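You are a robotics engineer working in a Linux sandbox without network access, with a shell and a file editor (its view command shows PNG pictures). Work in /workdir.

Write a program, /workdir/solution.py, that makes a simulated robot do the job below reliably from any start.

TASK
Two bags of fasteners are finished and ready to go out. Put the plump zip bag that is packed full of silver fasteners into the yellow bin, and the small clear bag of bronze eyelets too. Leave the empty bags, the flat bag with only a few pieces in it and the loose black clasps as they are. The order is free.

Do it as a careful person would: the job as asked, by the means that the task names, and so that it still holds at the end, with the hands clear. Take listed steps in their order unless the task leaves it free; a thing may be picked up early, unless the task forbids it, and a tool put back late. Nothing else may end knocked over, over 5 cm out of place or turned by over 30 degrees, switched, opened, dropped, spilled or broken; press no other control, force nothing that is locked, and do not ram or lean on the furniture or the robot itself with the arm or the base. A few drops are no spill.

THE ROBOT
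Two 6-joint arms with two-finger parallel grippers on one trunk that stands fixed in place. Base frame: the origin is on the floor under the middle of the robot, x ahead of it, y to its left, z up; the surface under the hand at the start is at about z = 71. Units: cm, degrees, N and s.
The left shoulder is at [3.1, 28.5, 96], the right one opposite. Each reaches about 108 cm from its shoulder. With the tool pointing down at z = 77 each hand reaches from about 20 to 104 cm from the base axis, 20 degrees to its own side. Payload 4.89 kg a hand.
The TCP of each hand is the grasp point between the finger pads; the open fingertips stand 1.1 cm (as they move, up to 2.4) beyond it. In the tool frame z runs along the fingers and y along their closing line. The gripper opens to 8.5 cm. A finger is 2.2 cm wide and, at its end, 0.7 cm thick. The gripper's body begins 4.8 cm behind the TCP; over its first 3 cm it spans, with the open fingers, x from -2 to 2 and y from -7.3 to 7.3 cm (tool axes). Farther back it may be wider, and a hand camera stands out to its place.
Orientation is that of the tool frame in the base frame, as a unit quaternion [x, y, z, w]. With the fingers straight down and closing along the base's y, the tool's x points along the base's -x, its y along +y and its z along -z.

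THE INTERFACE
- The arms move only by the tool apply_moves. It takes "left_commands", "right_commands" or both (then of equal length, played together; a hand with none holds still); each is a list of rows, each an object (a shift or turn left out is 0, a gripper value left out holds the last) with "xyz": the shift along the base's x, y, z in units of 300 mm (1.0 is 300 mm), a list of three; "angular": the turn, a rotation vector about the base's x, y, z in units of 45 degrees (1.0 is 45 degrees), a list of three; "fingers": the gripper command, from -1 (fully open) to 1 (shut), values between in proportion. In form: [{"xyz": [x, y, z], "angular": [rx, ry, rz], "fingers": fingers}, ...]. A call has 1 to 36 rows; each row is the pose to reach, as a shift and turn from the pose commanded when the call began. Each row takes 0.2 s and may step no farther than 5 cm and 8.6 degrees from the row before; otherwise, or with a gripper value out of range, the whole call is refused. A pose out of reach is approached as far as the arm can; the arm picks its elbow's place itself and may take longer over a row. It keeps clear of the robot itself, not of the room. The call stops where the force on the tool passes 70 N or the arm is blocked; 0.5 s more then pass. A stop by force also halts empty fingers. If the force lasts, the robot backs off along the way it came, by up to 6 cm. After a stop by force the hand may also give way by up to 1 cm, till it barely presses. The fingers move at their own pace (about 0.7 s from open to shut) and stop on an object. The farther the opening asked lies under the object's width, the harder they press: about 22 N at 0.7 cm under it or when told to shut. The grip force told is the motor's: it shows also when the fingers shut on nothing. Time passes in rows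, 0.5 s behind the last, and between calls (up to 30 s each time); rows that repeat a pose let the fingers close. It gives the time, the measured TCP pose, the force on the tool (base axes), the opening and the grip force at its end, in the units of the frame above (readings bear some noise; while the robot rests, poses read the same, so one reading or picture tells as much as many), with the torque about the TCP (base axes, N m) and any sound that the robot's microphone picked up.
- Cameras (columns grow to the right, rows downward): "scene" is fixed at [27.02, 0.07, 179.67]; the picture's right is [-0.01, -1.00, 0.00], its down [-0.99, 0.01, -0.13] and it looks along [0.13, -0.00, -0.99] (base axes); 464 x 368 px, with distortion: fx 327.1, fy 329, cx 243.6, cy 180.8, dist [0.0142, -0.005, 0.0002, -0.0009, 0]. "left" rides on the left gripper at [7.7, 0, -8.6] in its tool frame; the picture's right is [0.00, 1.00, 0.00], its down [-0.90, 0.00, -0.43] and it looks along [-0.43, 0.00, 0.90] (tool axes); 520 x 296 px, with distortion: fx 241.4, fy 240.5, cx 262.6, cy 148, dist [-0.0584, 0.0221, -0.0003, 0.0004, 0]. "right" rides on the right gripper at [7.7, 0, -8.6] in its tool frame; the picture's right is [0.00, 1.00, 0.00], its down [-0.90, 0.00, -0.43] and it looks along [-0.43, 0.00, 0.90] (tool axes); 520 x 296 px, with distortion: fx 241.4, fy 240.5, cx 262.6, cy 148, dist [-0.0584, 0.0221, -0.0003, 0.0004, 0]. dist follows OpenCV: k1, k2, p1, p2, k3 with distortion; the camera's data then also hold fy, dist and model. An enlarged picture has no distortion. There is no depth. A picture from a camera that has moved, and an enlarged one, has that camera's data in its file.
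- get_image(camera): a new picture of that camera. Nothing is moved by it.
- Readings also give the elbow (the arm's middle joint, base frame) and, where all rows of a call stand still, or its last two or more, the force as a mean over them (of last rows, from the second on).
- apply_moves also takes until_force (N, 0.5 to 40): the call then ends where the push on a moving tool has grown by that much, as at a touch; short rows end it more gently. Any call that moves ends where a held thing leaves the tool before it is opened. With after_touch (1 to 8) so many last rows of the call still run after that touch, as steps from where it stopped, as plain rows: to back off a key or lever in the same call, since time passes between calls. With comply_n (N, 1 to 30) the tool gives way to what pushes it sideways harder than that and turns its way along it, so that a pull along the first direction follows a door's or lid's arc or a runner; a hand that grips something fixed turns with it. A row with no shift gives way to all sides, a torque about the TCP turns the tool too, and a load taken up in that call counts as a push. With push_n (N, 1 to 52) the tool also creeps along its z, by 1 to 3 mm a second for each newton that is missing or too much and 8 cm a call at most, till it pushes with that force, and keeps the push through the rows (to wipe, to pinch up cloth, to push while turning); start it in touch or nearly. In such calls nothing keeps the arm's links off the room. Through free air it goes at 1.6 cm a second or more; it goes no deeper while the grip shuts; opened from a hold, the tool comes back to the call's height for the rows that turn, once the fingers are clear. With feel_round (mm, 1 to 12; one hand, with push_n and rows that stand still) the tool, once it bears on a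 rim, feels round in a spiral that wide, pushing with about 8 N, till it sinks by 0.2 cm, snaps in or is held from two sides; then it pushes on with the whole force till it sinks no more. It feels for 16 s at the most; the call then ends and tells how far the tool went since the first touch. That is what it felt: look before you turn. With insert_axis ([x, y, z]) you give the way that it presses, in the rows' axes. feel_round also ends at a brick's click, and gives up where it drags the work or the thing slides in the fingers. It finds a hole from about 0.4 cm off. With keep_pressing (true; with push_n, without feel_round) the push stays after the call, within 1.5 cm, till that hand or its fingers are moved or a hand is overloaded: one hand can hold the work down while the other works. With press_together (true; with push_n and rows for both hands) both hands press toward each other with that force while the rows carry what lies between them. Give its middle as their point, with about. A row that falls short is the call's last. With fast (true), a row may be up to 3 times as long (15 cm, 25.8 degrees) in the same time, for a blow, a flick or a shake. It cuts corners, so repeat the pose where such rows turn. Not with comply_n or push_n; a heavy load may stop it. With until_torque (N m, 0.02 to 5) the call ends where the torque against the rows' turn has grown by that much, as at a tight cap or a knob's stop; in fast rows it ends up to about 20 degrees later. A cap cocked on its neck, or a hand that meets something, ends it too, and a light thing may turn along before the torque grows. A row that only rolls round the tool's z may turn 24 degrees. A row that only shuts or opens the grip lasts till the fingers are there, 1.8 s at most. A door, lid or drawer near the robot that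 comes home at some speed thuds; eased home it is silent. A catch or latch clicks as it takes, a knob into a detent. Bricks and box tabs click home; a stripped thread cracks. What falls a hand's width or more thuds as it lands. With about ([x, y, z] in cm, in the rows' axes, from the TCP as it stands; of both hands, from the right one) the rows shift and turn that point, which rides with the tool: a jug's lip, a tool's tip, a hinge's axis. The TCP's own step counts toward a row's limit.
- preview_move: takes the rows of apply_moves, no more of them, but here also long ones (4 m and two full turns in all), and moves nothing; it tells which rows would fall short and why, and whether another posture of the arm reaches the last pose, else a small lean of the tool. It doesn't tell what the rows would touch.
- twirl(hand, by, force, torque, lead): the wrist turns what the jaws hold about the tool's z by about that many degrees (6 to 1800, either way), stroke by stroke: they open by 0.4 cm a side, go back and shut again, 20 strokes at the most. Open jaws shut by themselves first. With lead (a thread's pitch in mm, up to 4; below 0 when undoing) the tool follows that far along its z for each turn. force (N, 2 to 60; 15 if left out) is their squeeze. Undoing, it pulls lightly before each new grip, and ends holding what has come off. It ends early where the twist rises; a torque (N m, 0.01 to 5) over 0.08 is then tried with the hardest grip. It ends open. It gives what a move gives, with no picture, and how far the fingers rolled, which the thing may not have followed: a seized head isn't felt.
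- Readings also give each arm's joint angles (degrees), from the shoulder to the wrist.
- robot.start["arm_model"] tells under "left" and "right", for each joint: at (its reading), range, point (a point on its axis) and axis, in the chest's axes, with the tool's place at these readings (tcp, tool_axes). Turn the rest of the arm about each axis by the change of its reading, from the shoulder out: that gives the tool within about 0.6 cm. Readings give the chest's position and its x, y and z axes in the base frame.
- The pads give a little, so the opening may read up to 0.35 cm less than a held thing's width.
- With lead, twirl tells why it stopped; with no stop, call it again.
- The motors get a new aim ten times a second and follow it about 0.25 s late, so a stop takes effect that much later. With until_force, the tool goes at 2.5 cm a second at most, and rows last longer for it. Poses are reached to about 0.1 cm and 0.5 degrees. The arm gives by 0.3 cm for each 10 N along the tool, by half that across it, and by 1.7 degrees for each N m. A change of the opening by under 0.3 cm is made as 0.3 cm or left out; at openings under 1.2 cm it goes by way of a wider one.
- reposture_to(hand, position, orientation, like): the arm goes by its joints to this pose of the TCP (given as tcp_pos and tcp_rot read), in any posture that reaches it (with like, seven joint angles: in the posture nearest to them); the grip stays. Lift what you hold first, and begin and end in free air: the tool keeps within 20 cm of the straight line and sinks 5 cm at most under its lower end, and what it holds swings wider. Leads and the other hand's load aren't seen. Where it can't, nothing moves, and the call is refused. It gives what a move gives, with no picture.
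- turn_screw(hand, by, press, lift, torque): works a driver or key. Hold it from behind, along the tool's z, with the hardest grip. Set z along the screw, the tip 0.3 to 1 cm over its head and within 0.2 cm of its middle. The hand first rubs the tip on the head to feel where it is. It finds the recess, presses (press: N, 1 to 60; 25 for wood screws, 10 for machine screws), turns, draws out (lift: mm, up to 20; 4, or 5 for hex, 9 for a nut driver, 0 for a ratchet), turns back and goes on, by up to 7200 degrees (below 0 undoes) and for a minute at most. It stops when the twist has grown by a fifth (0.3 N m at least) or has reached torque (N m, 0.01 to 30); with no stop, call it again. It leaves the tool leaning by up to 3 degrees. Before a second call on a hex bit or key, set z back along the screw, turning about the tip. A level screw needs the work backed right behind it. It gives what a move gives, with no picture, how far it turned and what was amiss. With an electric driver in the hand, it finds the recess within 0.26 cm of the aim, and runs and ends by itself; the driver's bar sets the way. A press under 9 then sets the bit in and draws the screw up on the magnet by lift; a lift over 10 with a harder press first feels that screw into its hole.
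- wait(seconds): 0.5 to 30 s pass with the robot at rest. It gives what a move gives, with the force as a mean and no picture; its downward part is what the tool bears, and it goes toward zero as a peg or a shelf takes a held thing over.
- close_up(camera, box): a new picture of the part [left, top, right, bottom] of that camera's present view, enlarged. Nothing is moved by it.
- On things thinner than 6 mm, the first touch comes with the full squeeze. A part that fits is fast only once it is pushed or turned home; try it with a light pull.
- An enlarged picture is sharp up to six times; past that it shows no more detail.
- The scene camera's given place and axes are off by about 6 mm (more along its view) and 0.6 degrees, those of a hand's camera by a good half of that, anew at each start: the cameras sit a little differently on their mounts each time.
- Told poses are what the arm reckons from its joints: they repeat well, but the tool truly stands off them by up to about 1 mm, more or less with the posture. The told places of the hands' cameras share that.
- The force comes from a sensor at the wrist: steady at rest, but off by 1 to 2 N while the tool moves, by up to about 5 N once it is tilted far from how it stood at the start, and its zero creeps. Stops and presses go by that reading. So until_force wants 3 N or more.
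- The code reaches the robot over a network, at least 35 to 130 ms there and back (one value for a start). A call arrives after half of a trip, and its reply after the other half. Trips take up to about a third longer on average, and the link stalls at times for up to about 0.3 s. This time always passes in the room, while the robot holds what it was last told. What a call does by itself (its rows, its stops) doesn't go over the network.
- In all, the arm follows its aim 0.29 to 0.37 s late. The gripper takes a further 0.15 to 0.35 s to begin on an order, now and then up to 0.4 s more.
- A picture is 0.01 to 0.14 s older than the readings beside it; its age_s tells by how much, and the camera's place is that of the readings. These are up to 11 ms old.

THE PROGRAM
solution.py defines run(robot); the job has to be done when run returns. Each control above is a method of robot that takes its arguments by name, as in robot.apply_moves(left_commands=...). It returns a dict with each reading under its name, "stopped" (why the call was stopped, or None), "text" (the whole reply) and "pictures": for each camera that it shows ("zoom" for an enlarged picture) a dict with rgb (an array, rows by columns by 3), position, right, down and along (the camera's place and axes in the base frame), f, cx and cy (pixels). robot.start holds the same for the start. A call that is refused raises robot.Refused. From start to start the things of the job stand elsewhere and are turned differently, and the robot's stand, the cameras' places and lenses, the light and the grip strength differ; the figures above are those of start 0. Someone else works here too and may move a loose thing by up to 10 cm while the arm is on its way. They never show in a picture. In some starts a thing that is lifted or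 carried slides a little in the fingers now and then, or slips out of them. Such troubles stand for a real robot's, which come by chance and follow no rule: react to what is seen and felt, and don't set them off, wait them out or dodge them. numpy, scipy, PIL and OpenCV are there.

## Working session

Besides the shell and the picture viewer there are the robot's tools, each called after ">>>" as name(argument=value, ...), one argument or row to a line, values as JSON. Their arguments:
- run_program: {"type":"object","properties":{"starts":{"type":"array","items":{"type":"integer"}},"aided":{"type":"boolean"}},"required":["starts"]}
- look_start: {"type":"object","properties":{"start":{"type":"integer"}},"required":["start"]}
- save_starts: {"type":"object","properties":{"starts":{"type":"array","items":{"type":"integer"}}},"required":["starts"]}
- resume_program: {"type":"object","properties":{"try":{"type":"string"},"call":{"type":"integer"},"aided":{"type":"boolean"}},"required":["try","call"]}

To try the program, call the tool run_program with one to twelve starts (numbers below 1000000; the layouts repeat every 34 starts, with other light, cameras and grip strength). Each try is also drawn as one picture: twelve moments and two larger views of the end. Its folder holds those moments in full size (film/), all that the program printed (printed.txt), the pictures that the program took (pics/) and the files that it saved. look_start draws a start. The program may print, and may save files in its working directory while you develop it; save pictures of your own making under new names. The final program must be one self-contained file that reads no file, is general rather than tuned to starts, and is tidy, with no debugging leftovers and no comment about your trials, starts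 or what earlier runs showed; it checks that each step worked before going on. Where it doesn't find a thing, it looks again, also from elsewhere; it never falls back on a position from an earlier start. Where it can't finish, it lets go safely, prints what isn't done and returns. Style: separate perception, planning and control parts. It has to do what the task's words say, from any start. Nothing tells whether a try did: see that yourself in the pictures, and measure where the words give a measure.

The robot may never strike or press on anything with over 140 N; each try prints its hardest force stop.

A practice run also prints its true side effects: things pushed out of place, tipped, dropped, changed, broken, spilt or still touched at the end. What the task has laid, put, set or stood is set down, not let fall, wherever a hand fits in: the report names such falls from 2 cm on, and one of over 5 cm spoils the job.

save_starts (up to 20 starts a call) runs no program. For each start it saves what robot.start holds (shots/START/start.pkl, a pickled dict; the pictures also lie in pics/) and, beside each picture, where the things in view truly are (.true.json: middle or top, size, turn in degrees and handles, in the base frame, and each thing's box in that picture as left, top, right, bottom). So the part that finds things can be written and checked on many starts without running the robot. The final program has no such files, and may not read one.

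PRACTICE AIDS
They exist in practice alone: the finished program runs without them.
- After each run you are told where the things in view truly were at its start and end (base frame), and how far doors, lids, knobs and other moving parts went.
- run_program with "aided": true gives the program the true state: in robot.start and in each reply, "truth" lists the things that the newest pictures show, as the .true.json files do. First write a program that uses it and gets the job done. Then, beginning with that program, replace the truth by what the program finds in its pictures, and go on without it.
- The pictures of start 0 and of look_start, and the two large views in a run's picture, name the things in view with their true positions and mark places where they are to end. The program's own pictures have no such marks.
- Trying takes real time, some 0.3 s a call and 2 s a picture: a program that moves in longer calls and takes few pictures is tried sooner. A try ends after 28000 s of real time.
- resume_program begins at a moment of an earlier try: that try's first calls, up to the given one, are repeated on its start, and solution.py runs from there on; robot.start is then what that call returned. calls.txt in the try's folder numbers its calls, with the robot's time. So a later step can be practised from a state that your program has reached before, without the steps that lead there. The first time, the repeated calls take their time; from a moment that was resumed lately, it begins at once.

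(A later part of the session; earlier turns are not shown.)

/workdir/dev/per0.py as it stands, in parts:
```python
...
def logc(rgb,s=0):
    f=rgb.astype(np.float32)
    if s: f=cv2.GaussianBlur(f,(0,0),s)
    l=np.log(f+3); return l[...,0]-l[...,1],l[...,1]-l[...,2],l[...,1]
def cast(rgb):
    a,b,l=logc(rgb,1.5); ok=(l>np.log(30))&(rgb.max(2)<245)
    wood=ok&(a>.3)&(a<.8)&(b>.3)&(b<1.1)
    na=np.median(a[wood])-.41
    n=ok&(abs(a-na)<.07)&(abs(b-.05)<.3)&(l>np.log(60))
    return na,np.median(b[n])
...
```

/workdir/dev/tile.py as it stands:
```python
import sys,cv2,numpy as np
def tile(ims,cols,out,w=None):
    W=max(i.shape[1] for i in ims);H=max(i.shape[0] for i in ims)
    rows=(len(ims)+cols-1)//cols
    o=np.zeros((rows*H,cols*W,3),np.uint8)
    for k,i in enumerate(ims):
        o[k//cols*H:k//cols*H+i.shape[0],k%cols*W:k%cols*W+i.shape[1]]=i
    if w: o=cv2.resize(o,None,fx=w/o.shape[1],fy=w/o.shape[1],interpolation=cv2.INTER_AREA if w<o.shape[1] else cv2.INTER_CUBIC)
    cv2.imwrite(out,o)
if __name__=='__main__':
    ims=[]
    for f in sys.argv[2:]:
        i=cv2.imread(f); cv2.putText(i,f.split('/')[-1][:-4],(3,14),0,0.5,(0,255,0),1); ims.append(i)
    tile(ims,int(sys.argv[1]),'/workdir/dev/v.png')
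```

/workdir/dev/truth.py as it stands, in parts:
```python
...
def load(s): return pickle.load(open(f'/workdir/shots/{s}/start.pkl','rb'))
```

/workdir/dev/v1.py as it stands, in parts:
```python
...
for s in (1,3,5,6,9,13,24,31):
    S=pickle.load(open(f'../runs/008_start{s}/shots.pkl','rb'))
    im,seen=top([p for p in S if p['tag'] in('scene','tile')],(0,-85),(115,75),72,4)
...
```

View /workdir/dev/v.png

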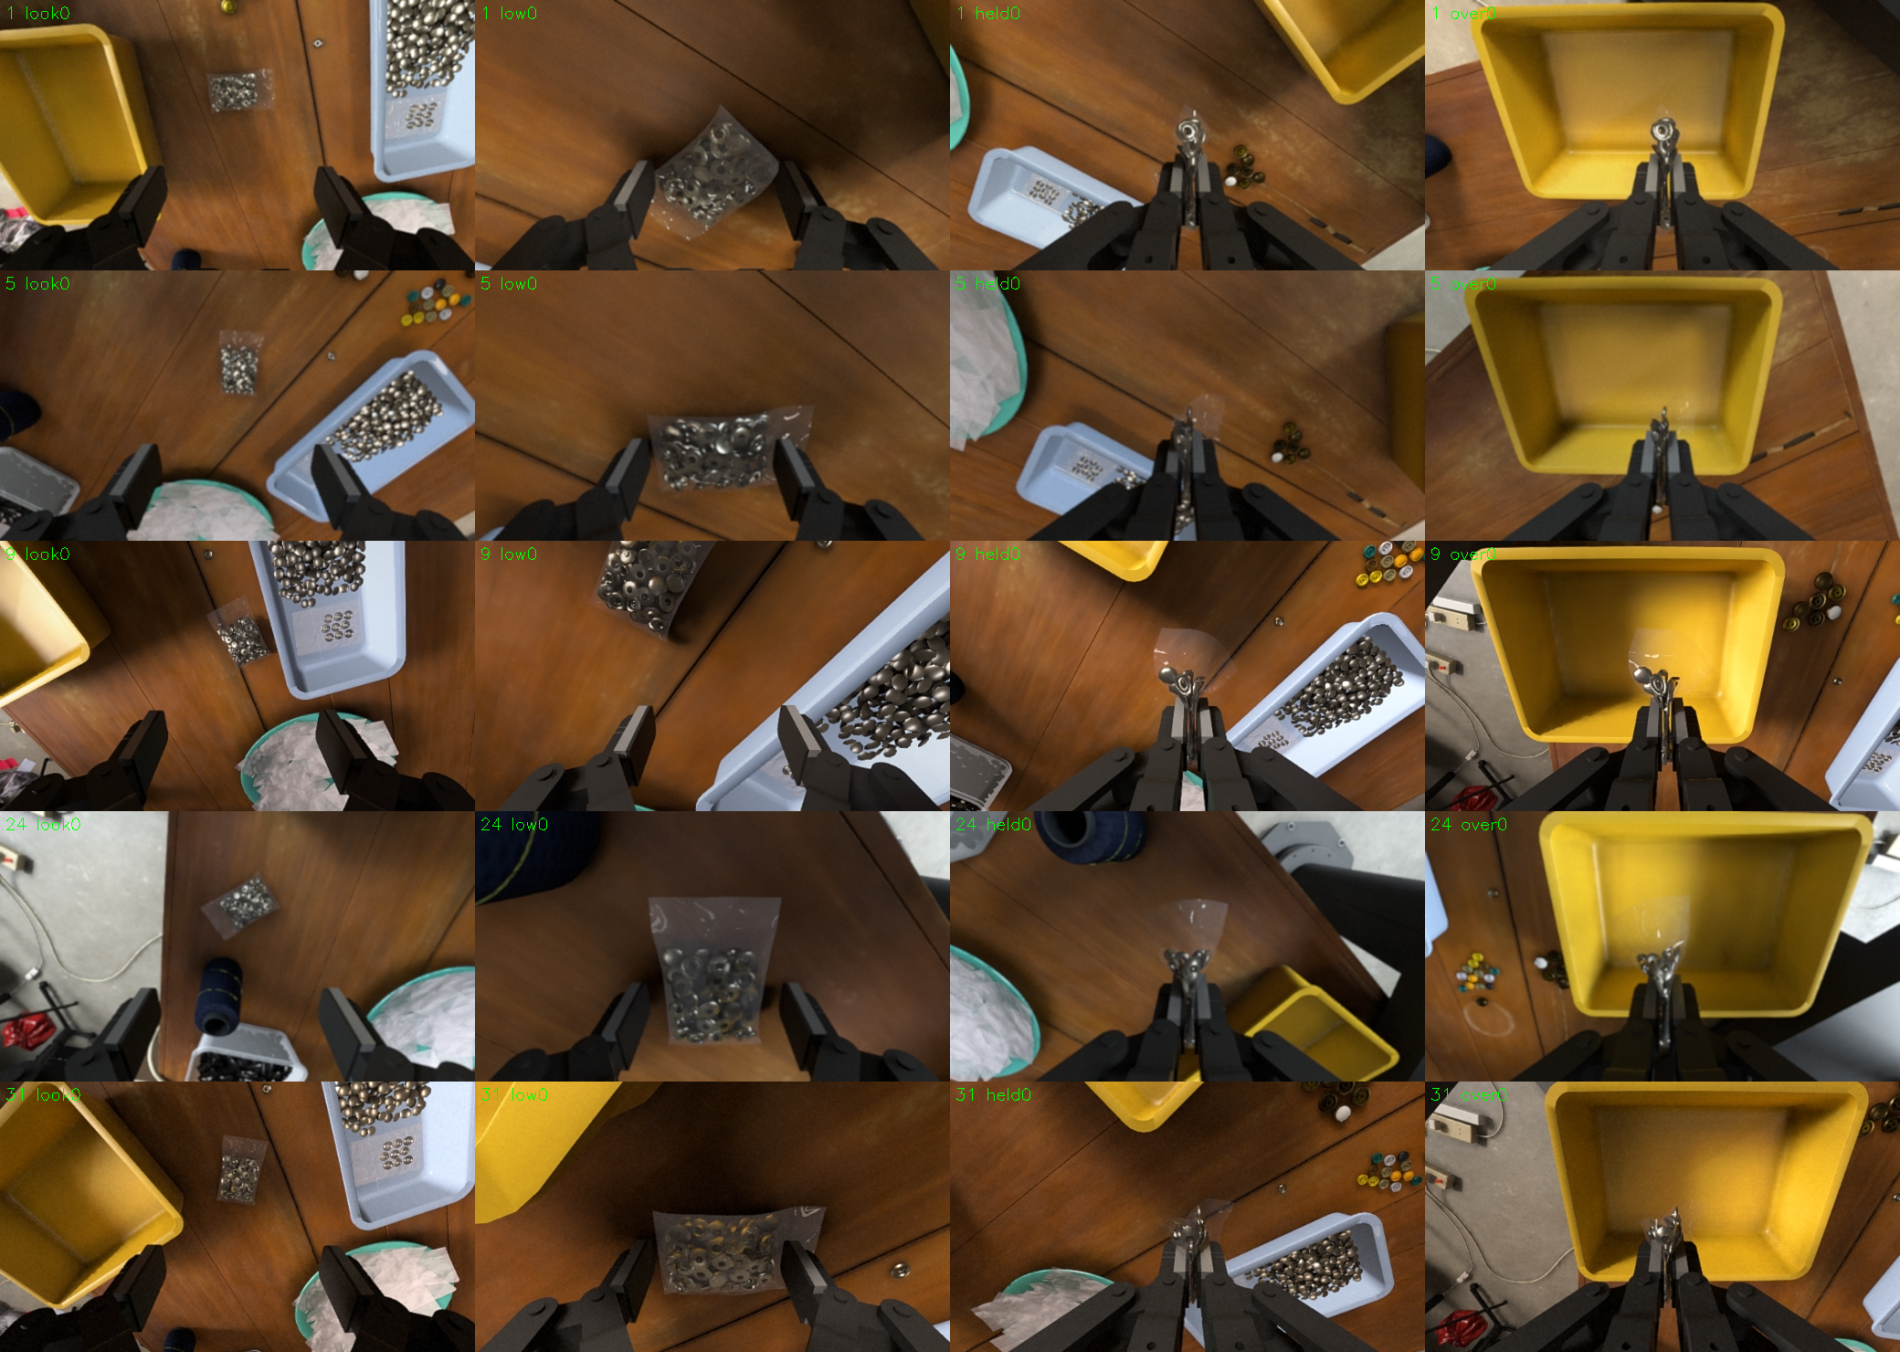

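```bash
cd /workdir/dev; cat > v2.py <<'E'
from per0 import *
from tile import tile
ims=[]
for s in (6,9,13,31):
    S=pickle.load(open(f'../runs/008_start{s}/shots.pkl','rb'))
    for tag,k in (('look1',0),('look1',1),('over1',0),('after1',0)):
        p=[p for p in S if p['tag']==tag][k]
        im=p['rgb'][...,::-1].copy(); cv2.putText(im,f'{s} {tag}',(5,20),0,.6,(0,255,0),1); ims.append(im)
tile(ims,4,'v.png',1900)
E
python3 v2.py
```

```text
(no output)
```

View /workdir/dev/v.png

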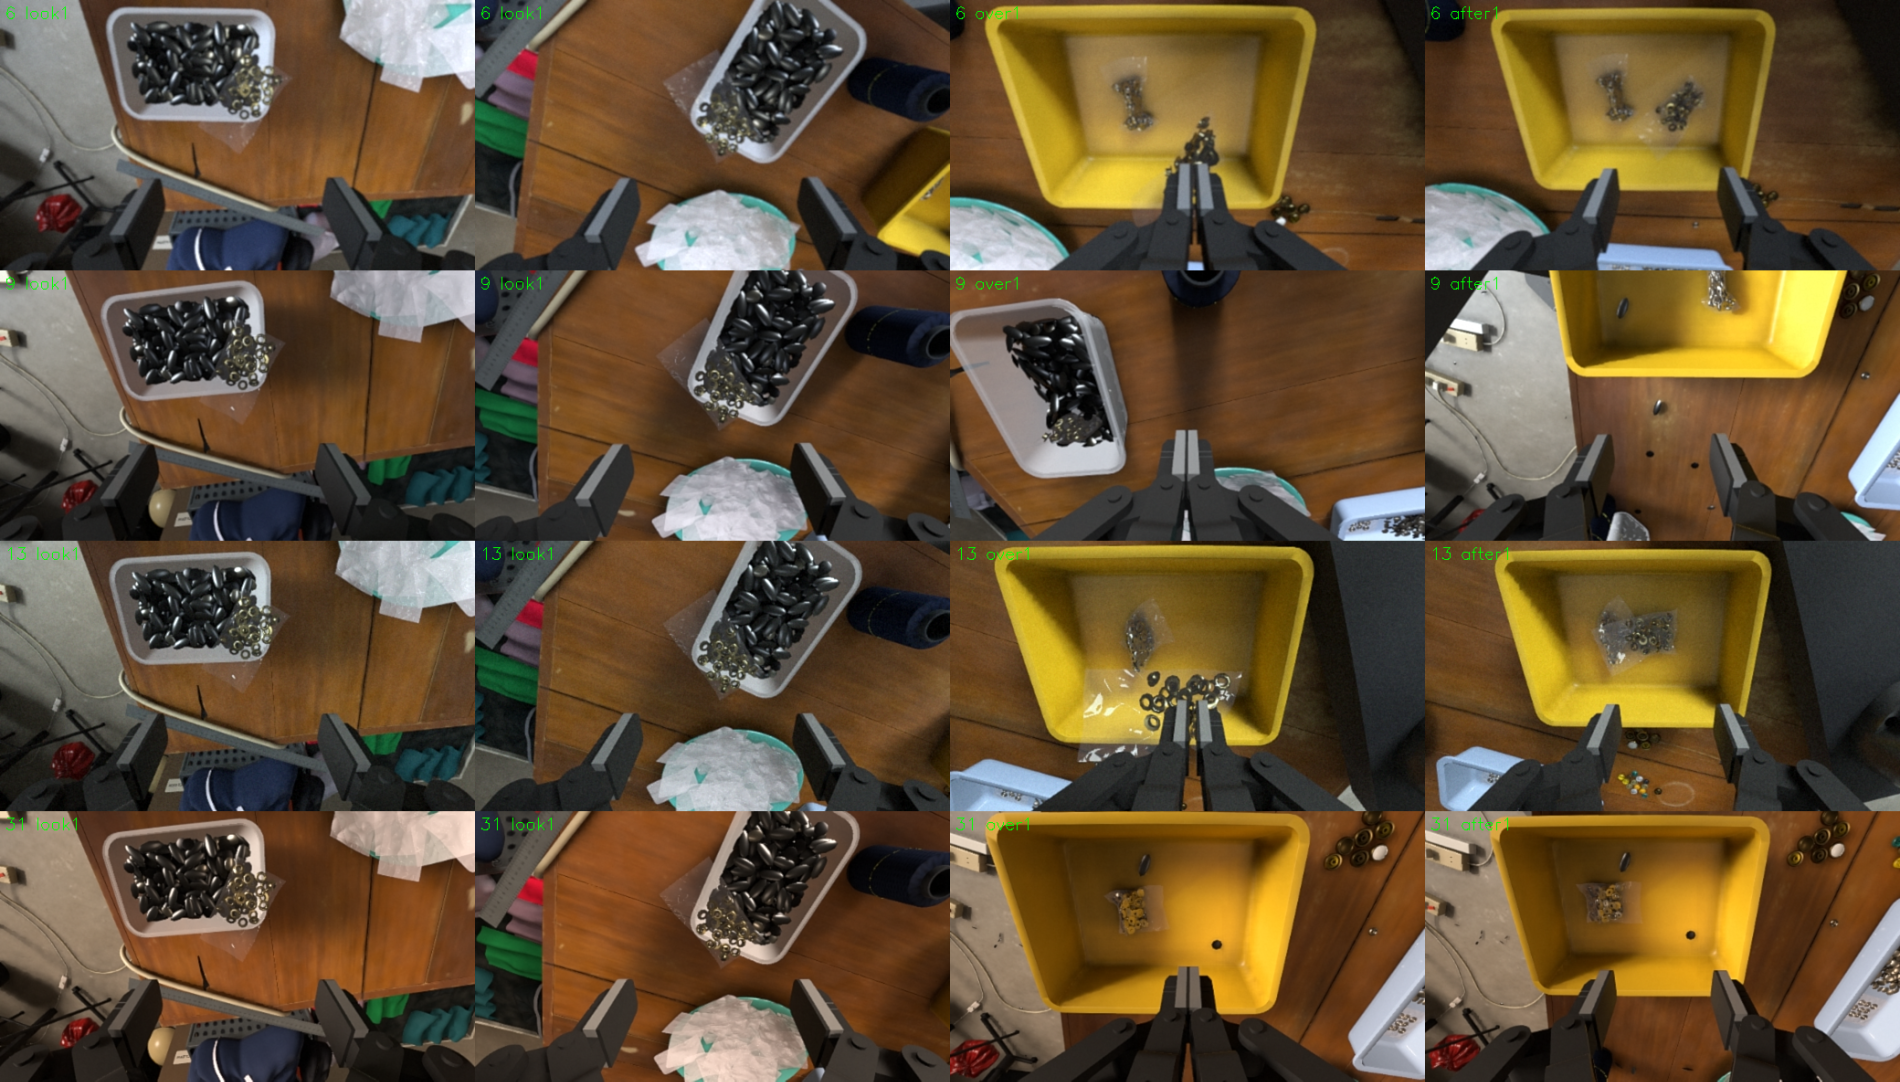

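```bash
cd /workdir/dev; cat > v3.py <<'E'
from per0 import *
for s in (1,3,5,6,9,13,24,31):
    S=pickle.load(open(f'../runs/008_start{s}/shots.pkl','rb'))
    out=[]
    for p in S:
        if p['tag'] not in('scene','look0','look1','low0','over0'): continue
        rgb=p['rgb']; a,b,l=logc(rgb,1.5); ok=(l>np.log(25))&(rgb.max(2)<245)
        w=ok&(a>.28)&(a<.9)&(b>.25)&(b-1.5*a<.35)
        na=np.median(a[w])-.42
        n=ok&(abs(a-na)<.08)&(abs(b-.05)<.35)&(l>np.log(60))
        out.append(f"{p['tag'][:5]}{p['cam'][0]} {np.median(a[w]):.2f} {np.median(b[w]):.2f} n{np.median(b[n]) if n.sum()>50 else np.nan:.2f} L{np.exp(np.median(l[w])):.0f}")
    print(s,' | '.join(out[:8]))
E
python3 v3.py
```

```text
1 scenes 0.48 0.61 n0.10 L76 | look0l 0.44 0.65 n0.06 L76 | look0l 0.44 0.66 n0.07 L74 | low0l 0.42 0.63 n0.13 L70 | over0l 0.46 0.66 n0.18 L71 | look1r 0.52 0.62 n0.11 L71 | look1r 0.52 0.62 n0.03 L76
3 scenes 0.46 0.64 n0.19 L67 | look0l 0.45 0.63 n-0.00 L68 | look0l 0.45 0.73 n-0.00 L61 | low0l 0.45 0.67 n0.09 L62 | over0l 0.44 0.61 n0.04 L77 | look1r 0.44 0.61 n0.10 L65 | look1r 0.45 0.61 n0.01 L64
5 scenes 0.44 0.61 n0.09 L71 | look0r 0.44 0.62 n0.01 L66 | look0r 0.43 0.60 n-0.02 L69 | low0r 0.43 0.63 n0.07 L67 | over0r 0.43 0.59 n0.11 L72 | look1r 0.45 0.63 n0.06 L77 | look1r 0.45 0.63 n0.01 L78
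6 scenes 0.46 0.63 n0.09 L67 | look0l 0.42 0.61 n0.03 L58 | look0l 0.43 0.64 n-0.01 L60 | low0l 0.42 0.64 n0.08 L71 | over0l 0.43 0.61 n-0.02 L62 | look1r 0.40 0.56 n0.01 L79 | look1r 0.41 0.56 n-0.03 L74
9 scenes 0.48 0.61 n0.05 L61 | look0l 0.51 0.69 n0.02 L60 | look0l 0.52 0.80 n0.01 L64 | low0l 0.52 0.78 n0.08 L69 | look0l 0.51 0.72 n0.02 L61 | look0l 0.52 0.78 n0.02 L66 | low0l 0.50 0.73 n0.06 L51 | over0l 0.50 0.77 n0.13 L69
13 scenes 0.46 0.65 n0.08 L66 | look0l 0.44 0.66 n0.00 L62 | look0l 0.45 0.77 n-0.00 L57 | low0l 0.44 0.69 n0.08 L70 | over0l 0.43 0.67 n0.08 L70 | look1r 0.38 0.61 n0.06 L70 | look1r 0.39 0.61 n-0.01 L67
24 scenes 0.41 0.56 n0.03 L75 | look0r 0.40 0.51 n0.04 L61 | look0r 0.40 0.50 n-0.02 L58 | low0r 0.39 0.39 n0.01 L44 | over0r 0.43 0.71 n-0.03 L58 | look1r 0.41 0.59 n0.03 L72 | look1r 0.42 0.60 n-0.03 L67
31 scenes 0.64 0.81 n0.19 L54 | look0l 0.53 0.77 n0.05 L58 | look0l 0.54 0.84 n0.05 L59 | low0l 0.54 0.83 n0.19 L46 | over0l 0.53 0.84 n0.15 L55 | look1r 0.56 0.78 n0.17 L69 | look1r 0.57 0.80 n0.10 L59
```

```bash
mkdir -p /workdir/dev/parts; cd /workdir/dev; cat > parts/a_head.py <<'E'
"""Put the full bag of silver fasteners and the bag of bronze eyelets into the yellow bin.

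Lengths are in cm and angles in degrees, in the robot's base frame.
"""
from dataclasses import dataclass
from functools import cached_property

import cv2
import numpy as np
from scipy.optimize import minimize
from scipy.spatial.transform import Rotation

SNAPS, EYELETS = "bag of silver fasteners", "bag of bronze eyelets"

TABLE_Z = 71.0
BAG_Z = TABLE_Z + 1.2                   # contents of a bag that lies on the table
RIM_Z = TABLE_Z + 8.0                   # rim of the bin and of the clasp tub
BIN_RIM = np.array([12.0, 9.0])         # half length and half width
BIN_FLOOR = np.array([10.9, 7.9])
WORKSPACE = np.array([[5.0, -95.0], [105.0, 75.0]])


def heading(angle):
    return np.array([np.cos(np.radians(angle)), np.sin(np.radians(angle))])


def bearing(vector):
    return np.degrees(np.arctan2(vector[1], vector[0]))


def wrap(angle, period=360.0):
    return (angle + period / 2) % period - period / 2


def distance(a, b):
    return float(np.linalg.norm(np.asarray(a)[:2] - np.asarray(b)[:2]))


def at_height(xy, z):
    xy = np.asarray(xy, float)[..., :2]
    return np.concatenate([xy, np.full(xy.shape[:-1] + (1,), z)], axis=-1)


def fingertip_reach(gap):
    """How far the fingertips stand beyond the TCP; they swing forward as they close."""
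    return np.sqrt(5.715 ** 2 - (gap / 2 - 0.49) ** 2) - 3.22


E
cat > parts/b_perception.py <<'E'
# ----------------------------------------------------------------------------- perception

PX_PER_CM = 6


def blur(field, sigma):
    return cv2.GaussianBlur(field.astype(np.float32), (0, 0), sigma)


def disc(radius):
    n = int(round(radius * PX_PER_CM))
    return cv2.getStructuringElement(cv2.MORPH_ELLIPSE, (2 * n + 1, 2 * n + 1))


def morph(mask, operation, radius):
    return cv2.morphologyEx(mask.astype(np.uint8), operation, disc(radius)) > 0


def local_mean(field, radius, inner=0.0):
    """Mean over a disc, or over a ring, round each cell."""
    kernel = disc(radius).astype(np.float32)
    if inner:
        hole = disc(inner)
        kernel -= np.pad(hole, (len(kernel) - len(hole)) // 2)
    return cv2.filter2D(field.astype(np.float32), -1, kernel / kernel.sum(), borderType=cv2.BORDER_CONSTANT)


def ramp(value, zero, one):
    return np.clip((value - zero) / (one - zero), 0.0, 1.0)


def log_colour(rgb):
    """Red over green, green over blue and brightness, as logarithms: shade leaves the first two alone."""
    r, g, b = np.moveaxis(np.log(rgb + 3.0), -1, 0)
    return r - g, g - b, g


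def project(picture, points):
    """Pixel columns and rows of points, and whether they fall inside the picture."""
    offset = np.asarray(points, float) - picture["position"]
    depth = offset @ picture["along"]
    x, y = (offset @ picture[axis] / np.maximum(depth, 0.1) for axis in ("right", "down"))
    k1, k2, p1, p2, k3 = picture.get("dist", np.zeros(5))
    r2 = np.minimum(x * x + y * y, 3.0)
    gain = 1 + r2 * (k1 + r2 * (k2 + r2 * k3))
    u = picture["cx"] + picture["f"] * (x * gain + 2 * p1 * x * y + p2 * (r2 + 2 * x * x))
    v = picture["cy"] + picture.get("fy", picture["f"]) * (y * gain + p1 * (r2 + 2 * y * y) + 2 * p2 * x * y)
    rows, columns = picture["rgb"].shape[:2]
    return u, v, (depth > 1) & (u >= 0) & (u <= columns - 1) & (v >= 0) & (v <= rows - 1)


def gripper_mask(picture, position, rotation, gap):
    """The pixels of a hand camera's picture that its own fingers cover."""
    tip, inner = fingertip_reach(gap), gap / 2 - 0.15
    pad = [(1.3, inner, tip + 0.2), (1.3, inner + 1.2, tip + 0.2), (1.3, inner, tip - 5), (1.3, inner + 2, tip - 5)]
    links = [(2, inner, tip - 3.8), (2, inner + 2.6, tip - 3.6), (2, inner + 4.4, tip - 5.5), (2, 7.5, -6), (2, 0, -6)]
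    mask = np.zeros(picture["rgb"].shape[:2], np.uint8)
    for part in (pad, links):
        for side in (-1, 1):
            corners = [(face * x, side * y, z) for x, y, z in part for face in (-1, 1)]
            u, v, _ = project(picture, position + rotation.apply(corners))
            cv2.fillConvexPoly(mask, cv2.convexHull(np.int32(np.c_[u, v])), 1)
    return mask


class Shot:
    """A picture, with enlarged parts of it, white-balanced by the wood of the table."""

    def __init__(self, picture, enlarged=(), covered=None):
        self.picture, self.enlarged, self.covered = picture, list(enlarged), covered
        self.position = np.asarray(picture["position"], float)
        red, yellow, light = log_colour(blur(picture["rgb"], 1.5))
        lit = (light > np.log(25)) & (picture["rgb"].max(axis=2) < 245)
        wood = lit & (red > 0.28) & (yellow > 0.25) & (yellow - 1.5 * red < 0.35)
        self.cast = np.array([0.0, 0.0, np.median(light)])
        if wood.sum() > 500:
            self.cast[[0, 2]] = np.median(red[wood]) - 0.42, np.median(light[wood])
        grey = lit & (abs(red - self.cast[0]) < 0.08) & (abs(yellow - 0.1) < 0.25) & (light > self.cast[2] - 0.2)
        if grey.sum() > 500:
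            self.cast[1] = np.median(yellow[grey])

    def sample(self, points):
        """Colours that a grid of points has in the pictures, and which of the points are in view."""
        rgb, seen = np.zeros(points.shape, np.float32), np.zeros(points.shape[:2], bool)
        reach = np.linalg.norm(points.mean(axis=(0, 1)) - self.position)
        for picture in [self.picture] + self.enlarged:
            u, v, inside = project(picture, points)
            u, v = u.astype(np.float32), v.astype(np.float32)
            smooth = blur(picture["rgb"], max(0.3, 0.4 * picture["f"] / reach / PX_PER_CM))
            if self.covered is not None:
                inside &= cv2.remap(self.covered, u, v, cv2.INTER_NEAREST) == 0
            rgb[inside] = cv2.remap(smooth, u, v, cv2.INTER_LINEAR)[inside]
            seen |= inside
        return rgb, seen


class TopView:
    """A shot redrawn on a level plane, as if seen from straight above."""

    def __init__(self, shot, corners, z):
        self.shot, self.origin, self.z = shot, np.asarray(corners[0], float), z
        rows, columns = np.round((corners[1] - self.origin) * PX_PER_CM).astype(int)
        self.xy = self.origin + np.dstack(np.mgrid[:rows, :columns]) / PX_PER_CM
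        self.rgb, self.seen = shot.sample(at_height(self.xy, z))
        red, yellow, _ = log_colour(self.smoothed(self.rgb, 0.12))
        self.red, self.yellow = red - shot.cast[0], yellow - shot.cast[1]
        self.light = log_colour(self.rgb)[2] - shot.cast[2]
        self.gold = self.yellow - 1.5 * self.red
        self.plastic = self.seen & (self.gold > 0.5) & (self.yellow > 0.75)
        self.wood = self.seen & (self.red > 0.24) & (self.yellow > 0.1) & ~self.plastic

    @classmethod
    def around(cls, shot, centre, half, z):
        return cls(shot, np.asarray(centre)[:2] + [[-half], [half]], z)

    def smoothed(self, field, sigma):
        seen = self.seen if field.ndim == 2 else np.dstack([self.seen] * 3)
        return blur(field * seen, sigma * PX_PER_CM) / np.maximum(blur(seen, sigma * PX_PER_CM), 1e-3)

    def lookup(self, field, xy):
        cell = np.round((np.asarray(xy)[..., :2] - self.origin) * PX_PER_CM).astype(int)
        cell = np.clip(cell, 0, np.array(field.shape[:2]) - 1)
        return field[cell[..., 0], cell[..., 1]]

    def near(self, xy, radius):
        return np.linalg.norm(self.xy - np.asarray(xy)[:2], axis=-1) < radius

    def peak(self, score):
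        cell = np.unravel_index(np.argmax(score), score.shape)
        return self.xy[cell], float(score[cell])

    @cached_property
    def sparkle(self):
        """Fine texture that runs in all directions, as heaped metal parts have it and edges have not."""
        light = self.smoothed(self.light, 0.1)
        inside = morph(self.seen, cv2.MORPH_ERODE, 0.3)
        dx, dy = (g * inside * PX_PER_CM for g in np.gradient(light))
        xx, xy, yy = (blur(g, 0.5 * PX_PER_CM) for g in (dx * dx, dx * dy, dy * dy))
        return np.sqrt(np.maximum((xx + yy) / 2 - np.hypot((xx - yy) / 2, xy), 0))

E
cat > t0.py <<'E'
import pickle,glob,numpy as np,cv2
exec(open('/workdir/dev/parts/a_head.py').read()+open('/workdir/dev/parts/b_perception.py').read())
from tile import tile
def mk(p,S=None):
    if p['cam']=='scene': return Shot(p,[q for q in S if q['tag']=='tile'] if p['tag']=='scene' else [])
    return Shot(p,covered=gripper_mask(p,np.array(p['tcp']),Rotation.from_quat(p['rot']),p['gap']))
def T(p,n):
    for o in p['truth']:
        if o['name']==n and ('centre' in o or 'top' in o): return o
def clump(o,k):
    c=np.array(o['centre'][:2])
    return c-k*heading(o['yaw']+90) if 'yaw' in o else c
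def gray(f,lo,hi): return cv2.cvtColor(np.uint8(np.clip((f-lo)/(hi-lo),0,1)*255),cv2.COLOR_GRAY2BGR)[::-1,::-1].copy()
def col(v): return np.uint8(v.rgb)[::-1,::-1,::-1].copy()
D={s:pickle.load(open(f'/workdir/runs/008_start{s}/shots.pkl','rb')) for s in (1,3,5,6,9,13,24,31)}
E
cat > v4.py <<'E'
from t0 import *
ims=[]
for s in (1,9,31):
    S=D[s]; v=TopView(mk(S[0],S),WORKSPACE,BAG_Z)
    m=np.zeros_like(col(v)); m[...,2]=v.wood[::-1,::-1]*120; m[...,1]=v.plastic[::-1,::-1]*200
    ims+=[m,gray(v.sparkle,0,1.0)]
tile(ims,2,'v.png',1500)
ims=[]
for s,t in ((1,'look0'),(1,'low0'),(5,'held0'),(6,'after1')):
    p=[p for p in D[s] if p['tag']==t][0]; sh=mk(p); im=p['rgb'][...,::-1].copy(); im[sh.covered>0,1]+=60; ims.append(im)
tile(ims,4,'m0.png',1800)
E
time python3 v4.py
```

```text
real	0m1.666s
user	0m1.420s
sys	0m0.467s
```

View /workdir/dev/v.png

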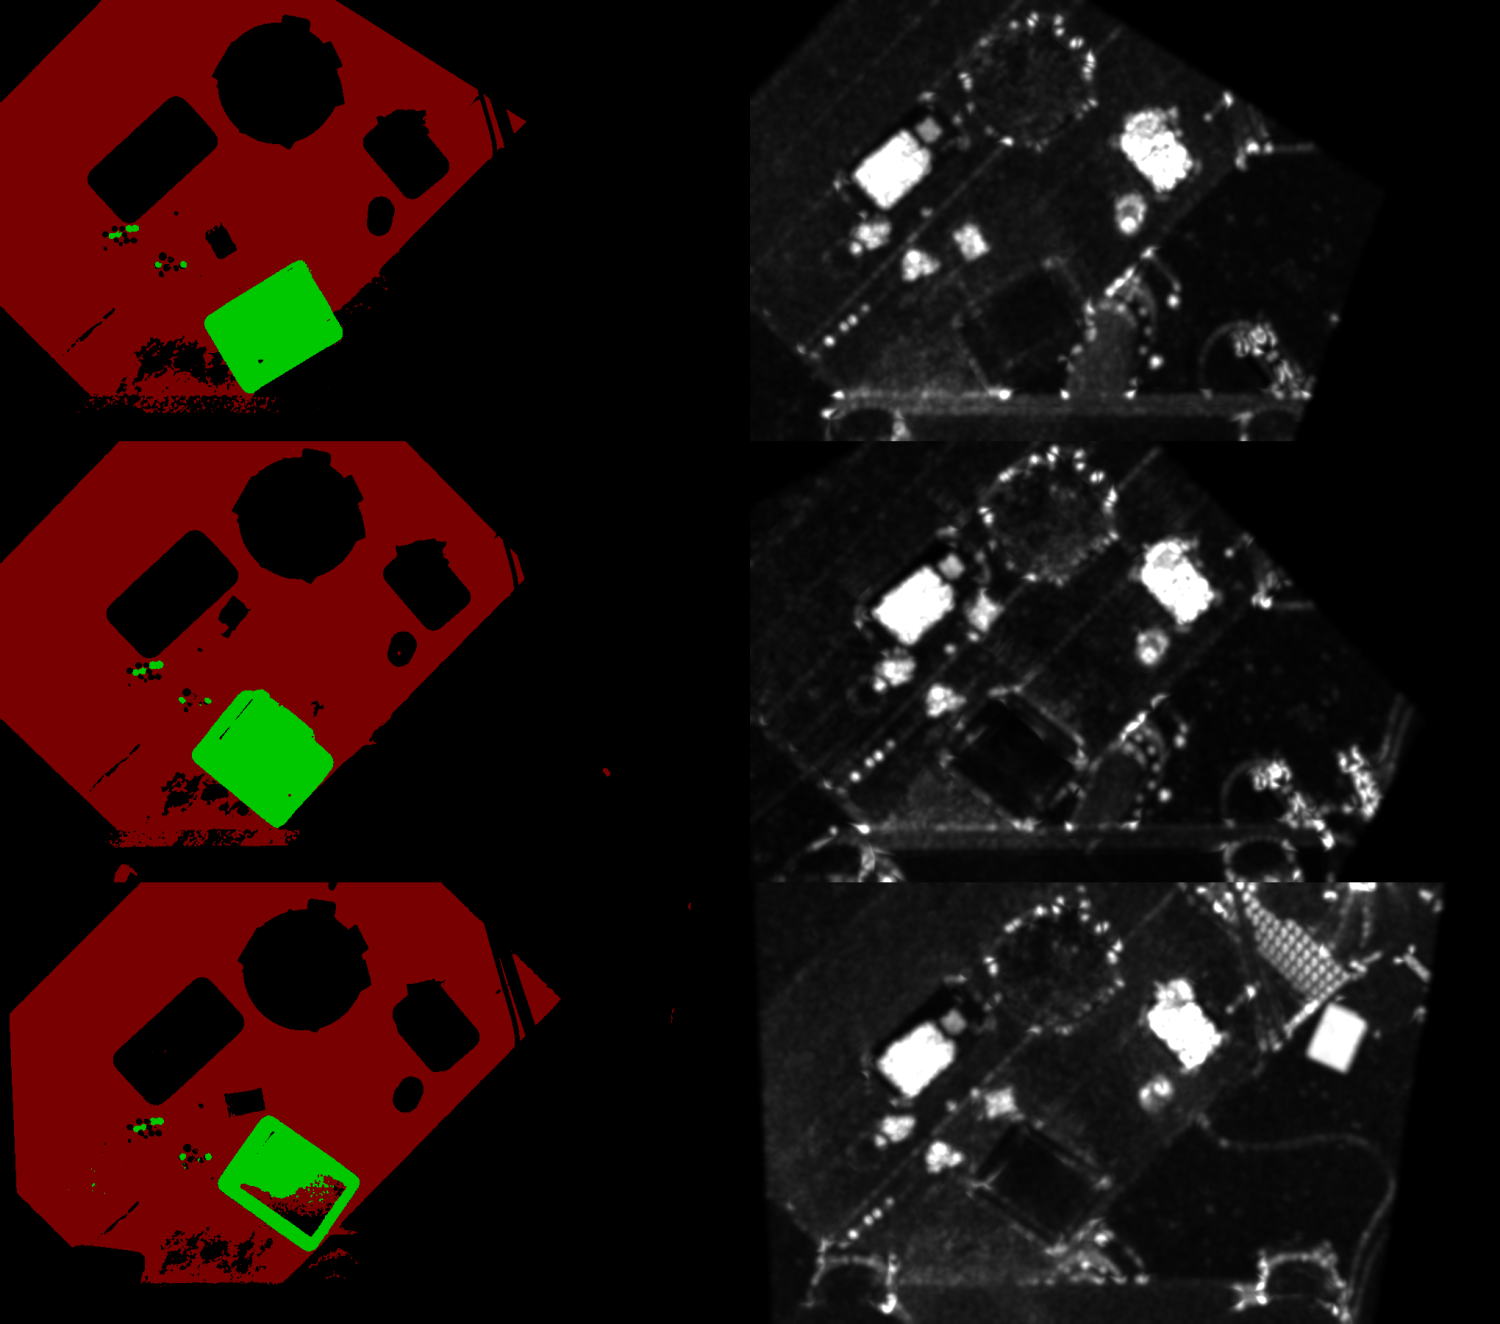

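View /workdir/dev/m0.png

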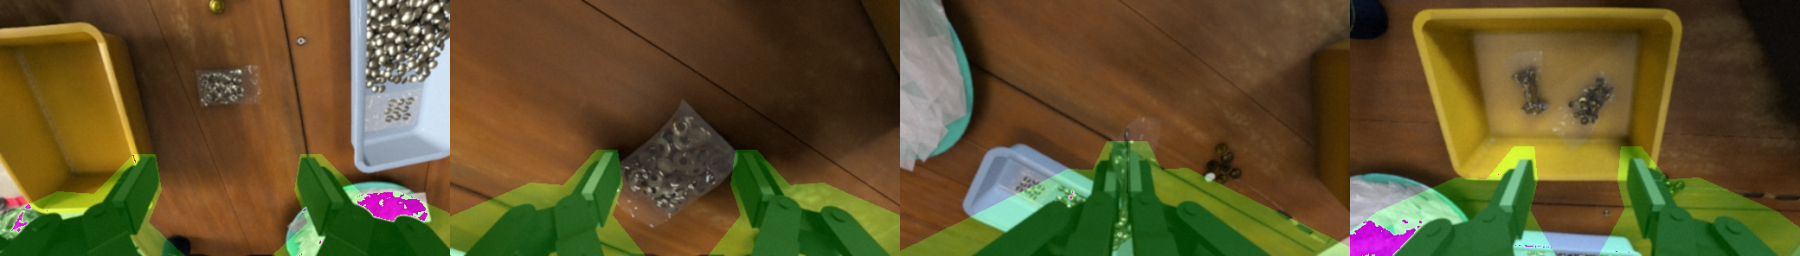

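```bash
cd /workdir/dev; python3 - <<'E'
p='parts/b_perception.py'; s=open(p).read()
s=s.replace("links = [(2, inner, tip - 3.8), (2, inner + 2.6, tip - 3.6), (2, inner + 4.4, tip - 5.5), (2, 7.5, -6), (2, 0, -6)]",
"links = [(2, inner, tip - 3.8), (2, inner + 2.2, tip - 3.8), (2, inner + 3.2, tip - 5.5), (2, 7.5, -6), (2, 0, -6)]")
s=s.replace("self.light = log_colour(self.rgb)[2] - shot.cast[2]","self.light = np.log(self.rgb[..., 1] / np.exp(shot.cast[2]) + 0.25)")
s+='''    @cached_property
    def bulky(self):
        """Whatever is not bare table and is wider than a bag."""
        return morph(~self.wood, cv2.MORPH_OPEN, 4.0)

    @cached_property
    def table(self):
        """The table top: the convex hull of the larger stretches of wood."""
        _, labels, stats, _ = cv2.connectedComponentsWithStats(np.uint8(morph(self.wood, cv2.MORPH_OPEN, 1.0)))
        areas = np.r_[0, stats[1:, cv2.CC_STAT_AREA]]
        cells = np.argwhere(areas[labels] > 0.1 * areas.max())
        mask = np.zeros(self.wood.shape, np.uint8)
        if len(cells):
            cv2.fillConvexPoly(mask, cv2.convexHull(np.int32(cells[:, ::-1])), 1)
        return mask > 0


@dataclass
class Clump:
    """A small heap of glinting parts on the table."""
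    xy: np.ndarray
    axis: float
    sparkle: float
    fill: float
    red: float
    yellow: float
    light: float


def find_clumps(view):
    loose = view.seen & view.table & ~view.bulky
    sparkle = view.sparkle * loose
    score = local_mean(sparkle, 1.8)
    clumps = []
    for _ in range(10):
        xy, strength = view.peak(score)
        if strength < 0.12:
            break
        score[view.near(xy, 4.5)] = 0
        weight = ramp(sparkle, 0.3 * strength, 0.7 * strength) * view.near(xy, 4.5) * np.where(view.wood, 0.15, 1.0)
        xy, axis = centroid_and_axis(view, weight)
        core = view.near(xy, 2.0) & view.seen
        clumps.append(Clump(xy, axis, strength, float(np.mean(~view.wood[core])),
                            *(float(field[core].mean()) for field in (view.red, view.yellow, view.light))))
    return clumps


def centroid_and_axis(view, weight):
    points, weight = view.xy[weight > 0], weight[weight > 0]
    spread = np.cov(points.T, aweights=weight)
    return np.average(points, axis=0, weights=weight), bearing(np.linalg.eigh(spread)[1][:, 1])


@dataclass
class Bin:
    centre: np.ndarray
    yaw: float
    quality: float = 0.0

    def inside_by(self, xy):
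        """How far points lie within the bin's walls; negative outside."""
        local = (np.asarray(xy)[..., :2] - self.centre) @ np.array([heading(self.yaw), heading(self.yaw + 90)]).T
        return (BIN_FLOOR - abs(local)).min(axis=-1)


def bin_outline_score(view, plastic, poses, step):
    """For poses (x, y, yaw): how much of the bin's silhouette has yellow just inside and none just outside."""
    camera = view.shot.position
    shrink = (camera[2] - RIM_Z) / (camera[2] - TABLE_Z)
    centre, axes = poses[:, :2], [heading(poses[:, 2]).T, heading(poses[:, 2] + 90).T]
    total = 0.0
    for k in (0, 1):
        along = np.linspace(-1, 1, 2 * int(BIN_RIM[1 - k])) * (BIN_RIM[1 - k] - 1.5)
        for outward in (axes[k], -axes[k]):
            foot = shrink * (BIN_FLOOR[k] + 0.2) + (1 - shrink) * ((camera[:2] - centre) * outward).sum(axis=1)
            middle = centre + outward * np.maximum(BIN_RIM[k], foot)[:, None]
            edge = middle[:, None] + along[None, :, None] * axes[1 - k][:, None]
            inner, outer = edge - step * outward[:, None], edge + step * outward[:, None]
            contrast = view.lookup(plastic, inner) - view.lookup(plastic, outer)
            total = total + (contrast * view.lookup(view.seen, outer)).sum(axis=1)
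    return total / (4 * BIN_RIM.sum())


def find_bin(shot):
    view = TopView(shot, WORKSPACE, RIM_Z)
    middle, share = view.peak(local_mean(view.plastic, 8.0))
    if share < 0.2:
        return None
    view = TopView.around(shot, middle, 30.0, RIM_Z)
    plastic = view.seen * ramp(np.minimum(view.gold - 0.5, view.yellow - 0.75), -0.15, 0.15)
    poses = np.mgrid[-12:13:1.5, -12:13:1.5, 0:180:6].reshape(3, -1).T + [*middle, 0]
    for step, sigma in ((1.5, 0.7), (0.8, 0.35), (0.4, 0.2), (0.25, 0.12)):
        scores = bin_outline_score(view, view.smoothed(plastic, sigma) * view.seen, poses, step)
        best = poses[np.argsort(-scores)[:4]]
        poses = (best[:, None] + np.mgrid[-2:3, -2:3, -2:3].reshape(3, -1).T * [1, 1, 4] * step / 3.5).reshape(-1, 3)
    return Bin(best[0, :2], best[0, 2], float(scores.max())) if scores.max() > 0.15 else None


def find_tub(view):
    """Middle of the heap of black clasps, known by the white tub round it."""
    grey = view.seen & (abs(view.red) < 0.15) & (view.yellow > -0.16) & (view.yellow < 0.3)
    white = grey & (view.light > 0.45)
    black = view.seen & ~view.wood & ~view.plastic & (view.light < -0.25)
    blue = view.seen & (view.yellow < -0.13) & (view.light > 0.45)
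    score = np.minimum.reduce([local_mean(black, 4.0) / 0.5, local_mean(view.sparkle, 4.0) / 0.6,
                               (local_mean(white, 8.5, 4.5) - local_mean(blue, 8.5, 4.5)) / 0.25])
    xy, strength = view.peak(score * view.table)
    return xy, strength
'''
open(p,'w').write(s)
E
cat > v5.py <<'E'
from t0 import *
import time
for s,S in D.items():
    sh=mk(S[0],S); v=TopView(sh,WORKSPACE,BAG_Z)
    c=clump(T(S[0],'filled snap bag'),1.1)
    print('--',s, 'tub',find_tub(TopView(sh,WORKSPACE,77)),T(S[0],'clasp tub')['centre'])
    for k in find_clumps(v): print('   ','SNAP' if distance(k.xy,c)<3 else '    ',np.round(k.xy,1),'sp %.2f fill %.2f a %.2f b %.2f l %.2f'%(k.sparkle,k.fill,k.red,k.yellow,k.light))
    for p in S:
        if p['tag'] in('scene','over0','after1'):
            t=time.time(); b=find_bin(mk(p,S)); o=T(p,'dispatch bin')
            if o and b: print('    bin',p['tag'],np.round(b.centre-o.get('top',o.get('centre'))[:2],2),round(wrap(b.yaw-o['yaw']-90,180),1),round(b.quality,2),round(time.time()-t,2))
E
time python3 v5.py
```

```text
Traceback (most recent call last):
  File "/workdir/dev/v5.py", line 6, in <module>
    print('--',s, 'tub',find_tub(TopView(sh,WORKSPACE,77)),T(S[0],'clasp tub')['centre'])
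                                                           ~~~~~~~~~~~~~~~~~~~^^^^^^^^^^
TypeError: 'NoneType' object is not subscriptable

real	0m1.470s
user	0m1.294s
sys	0m0.408s
```

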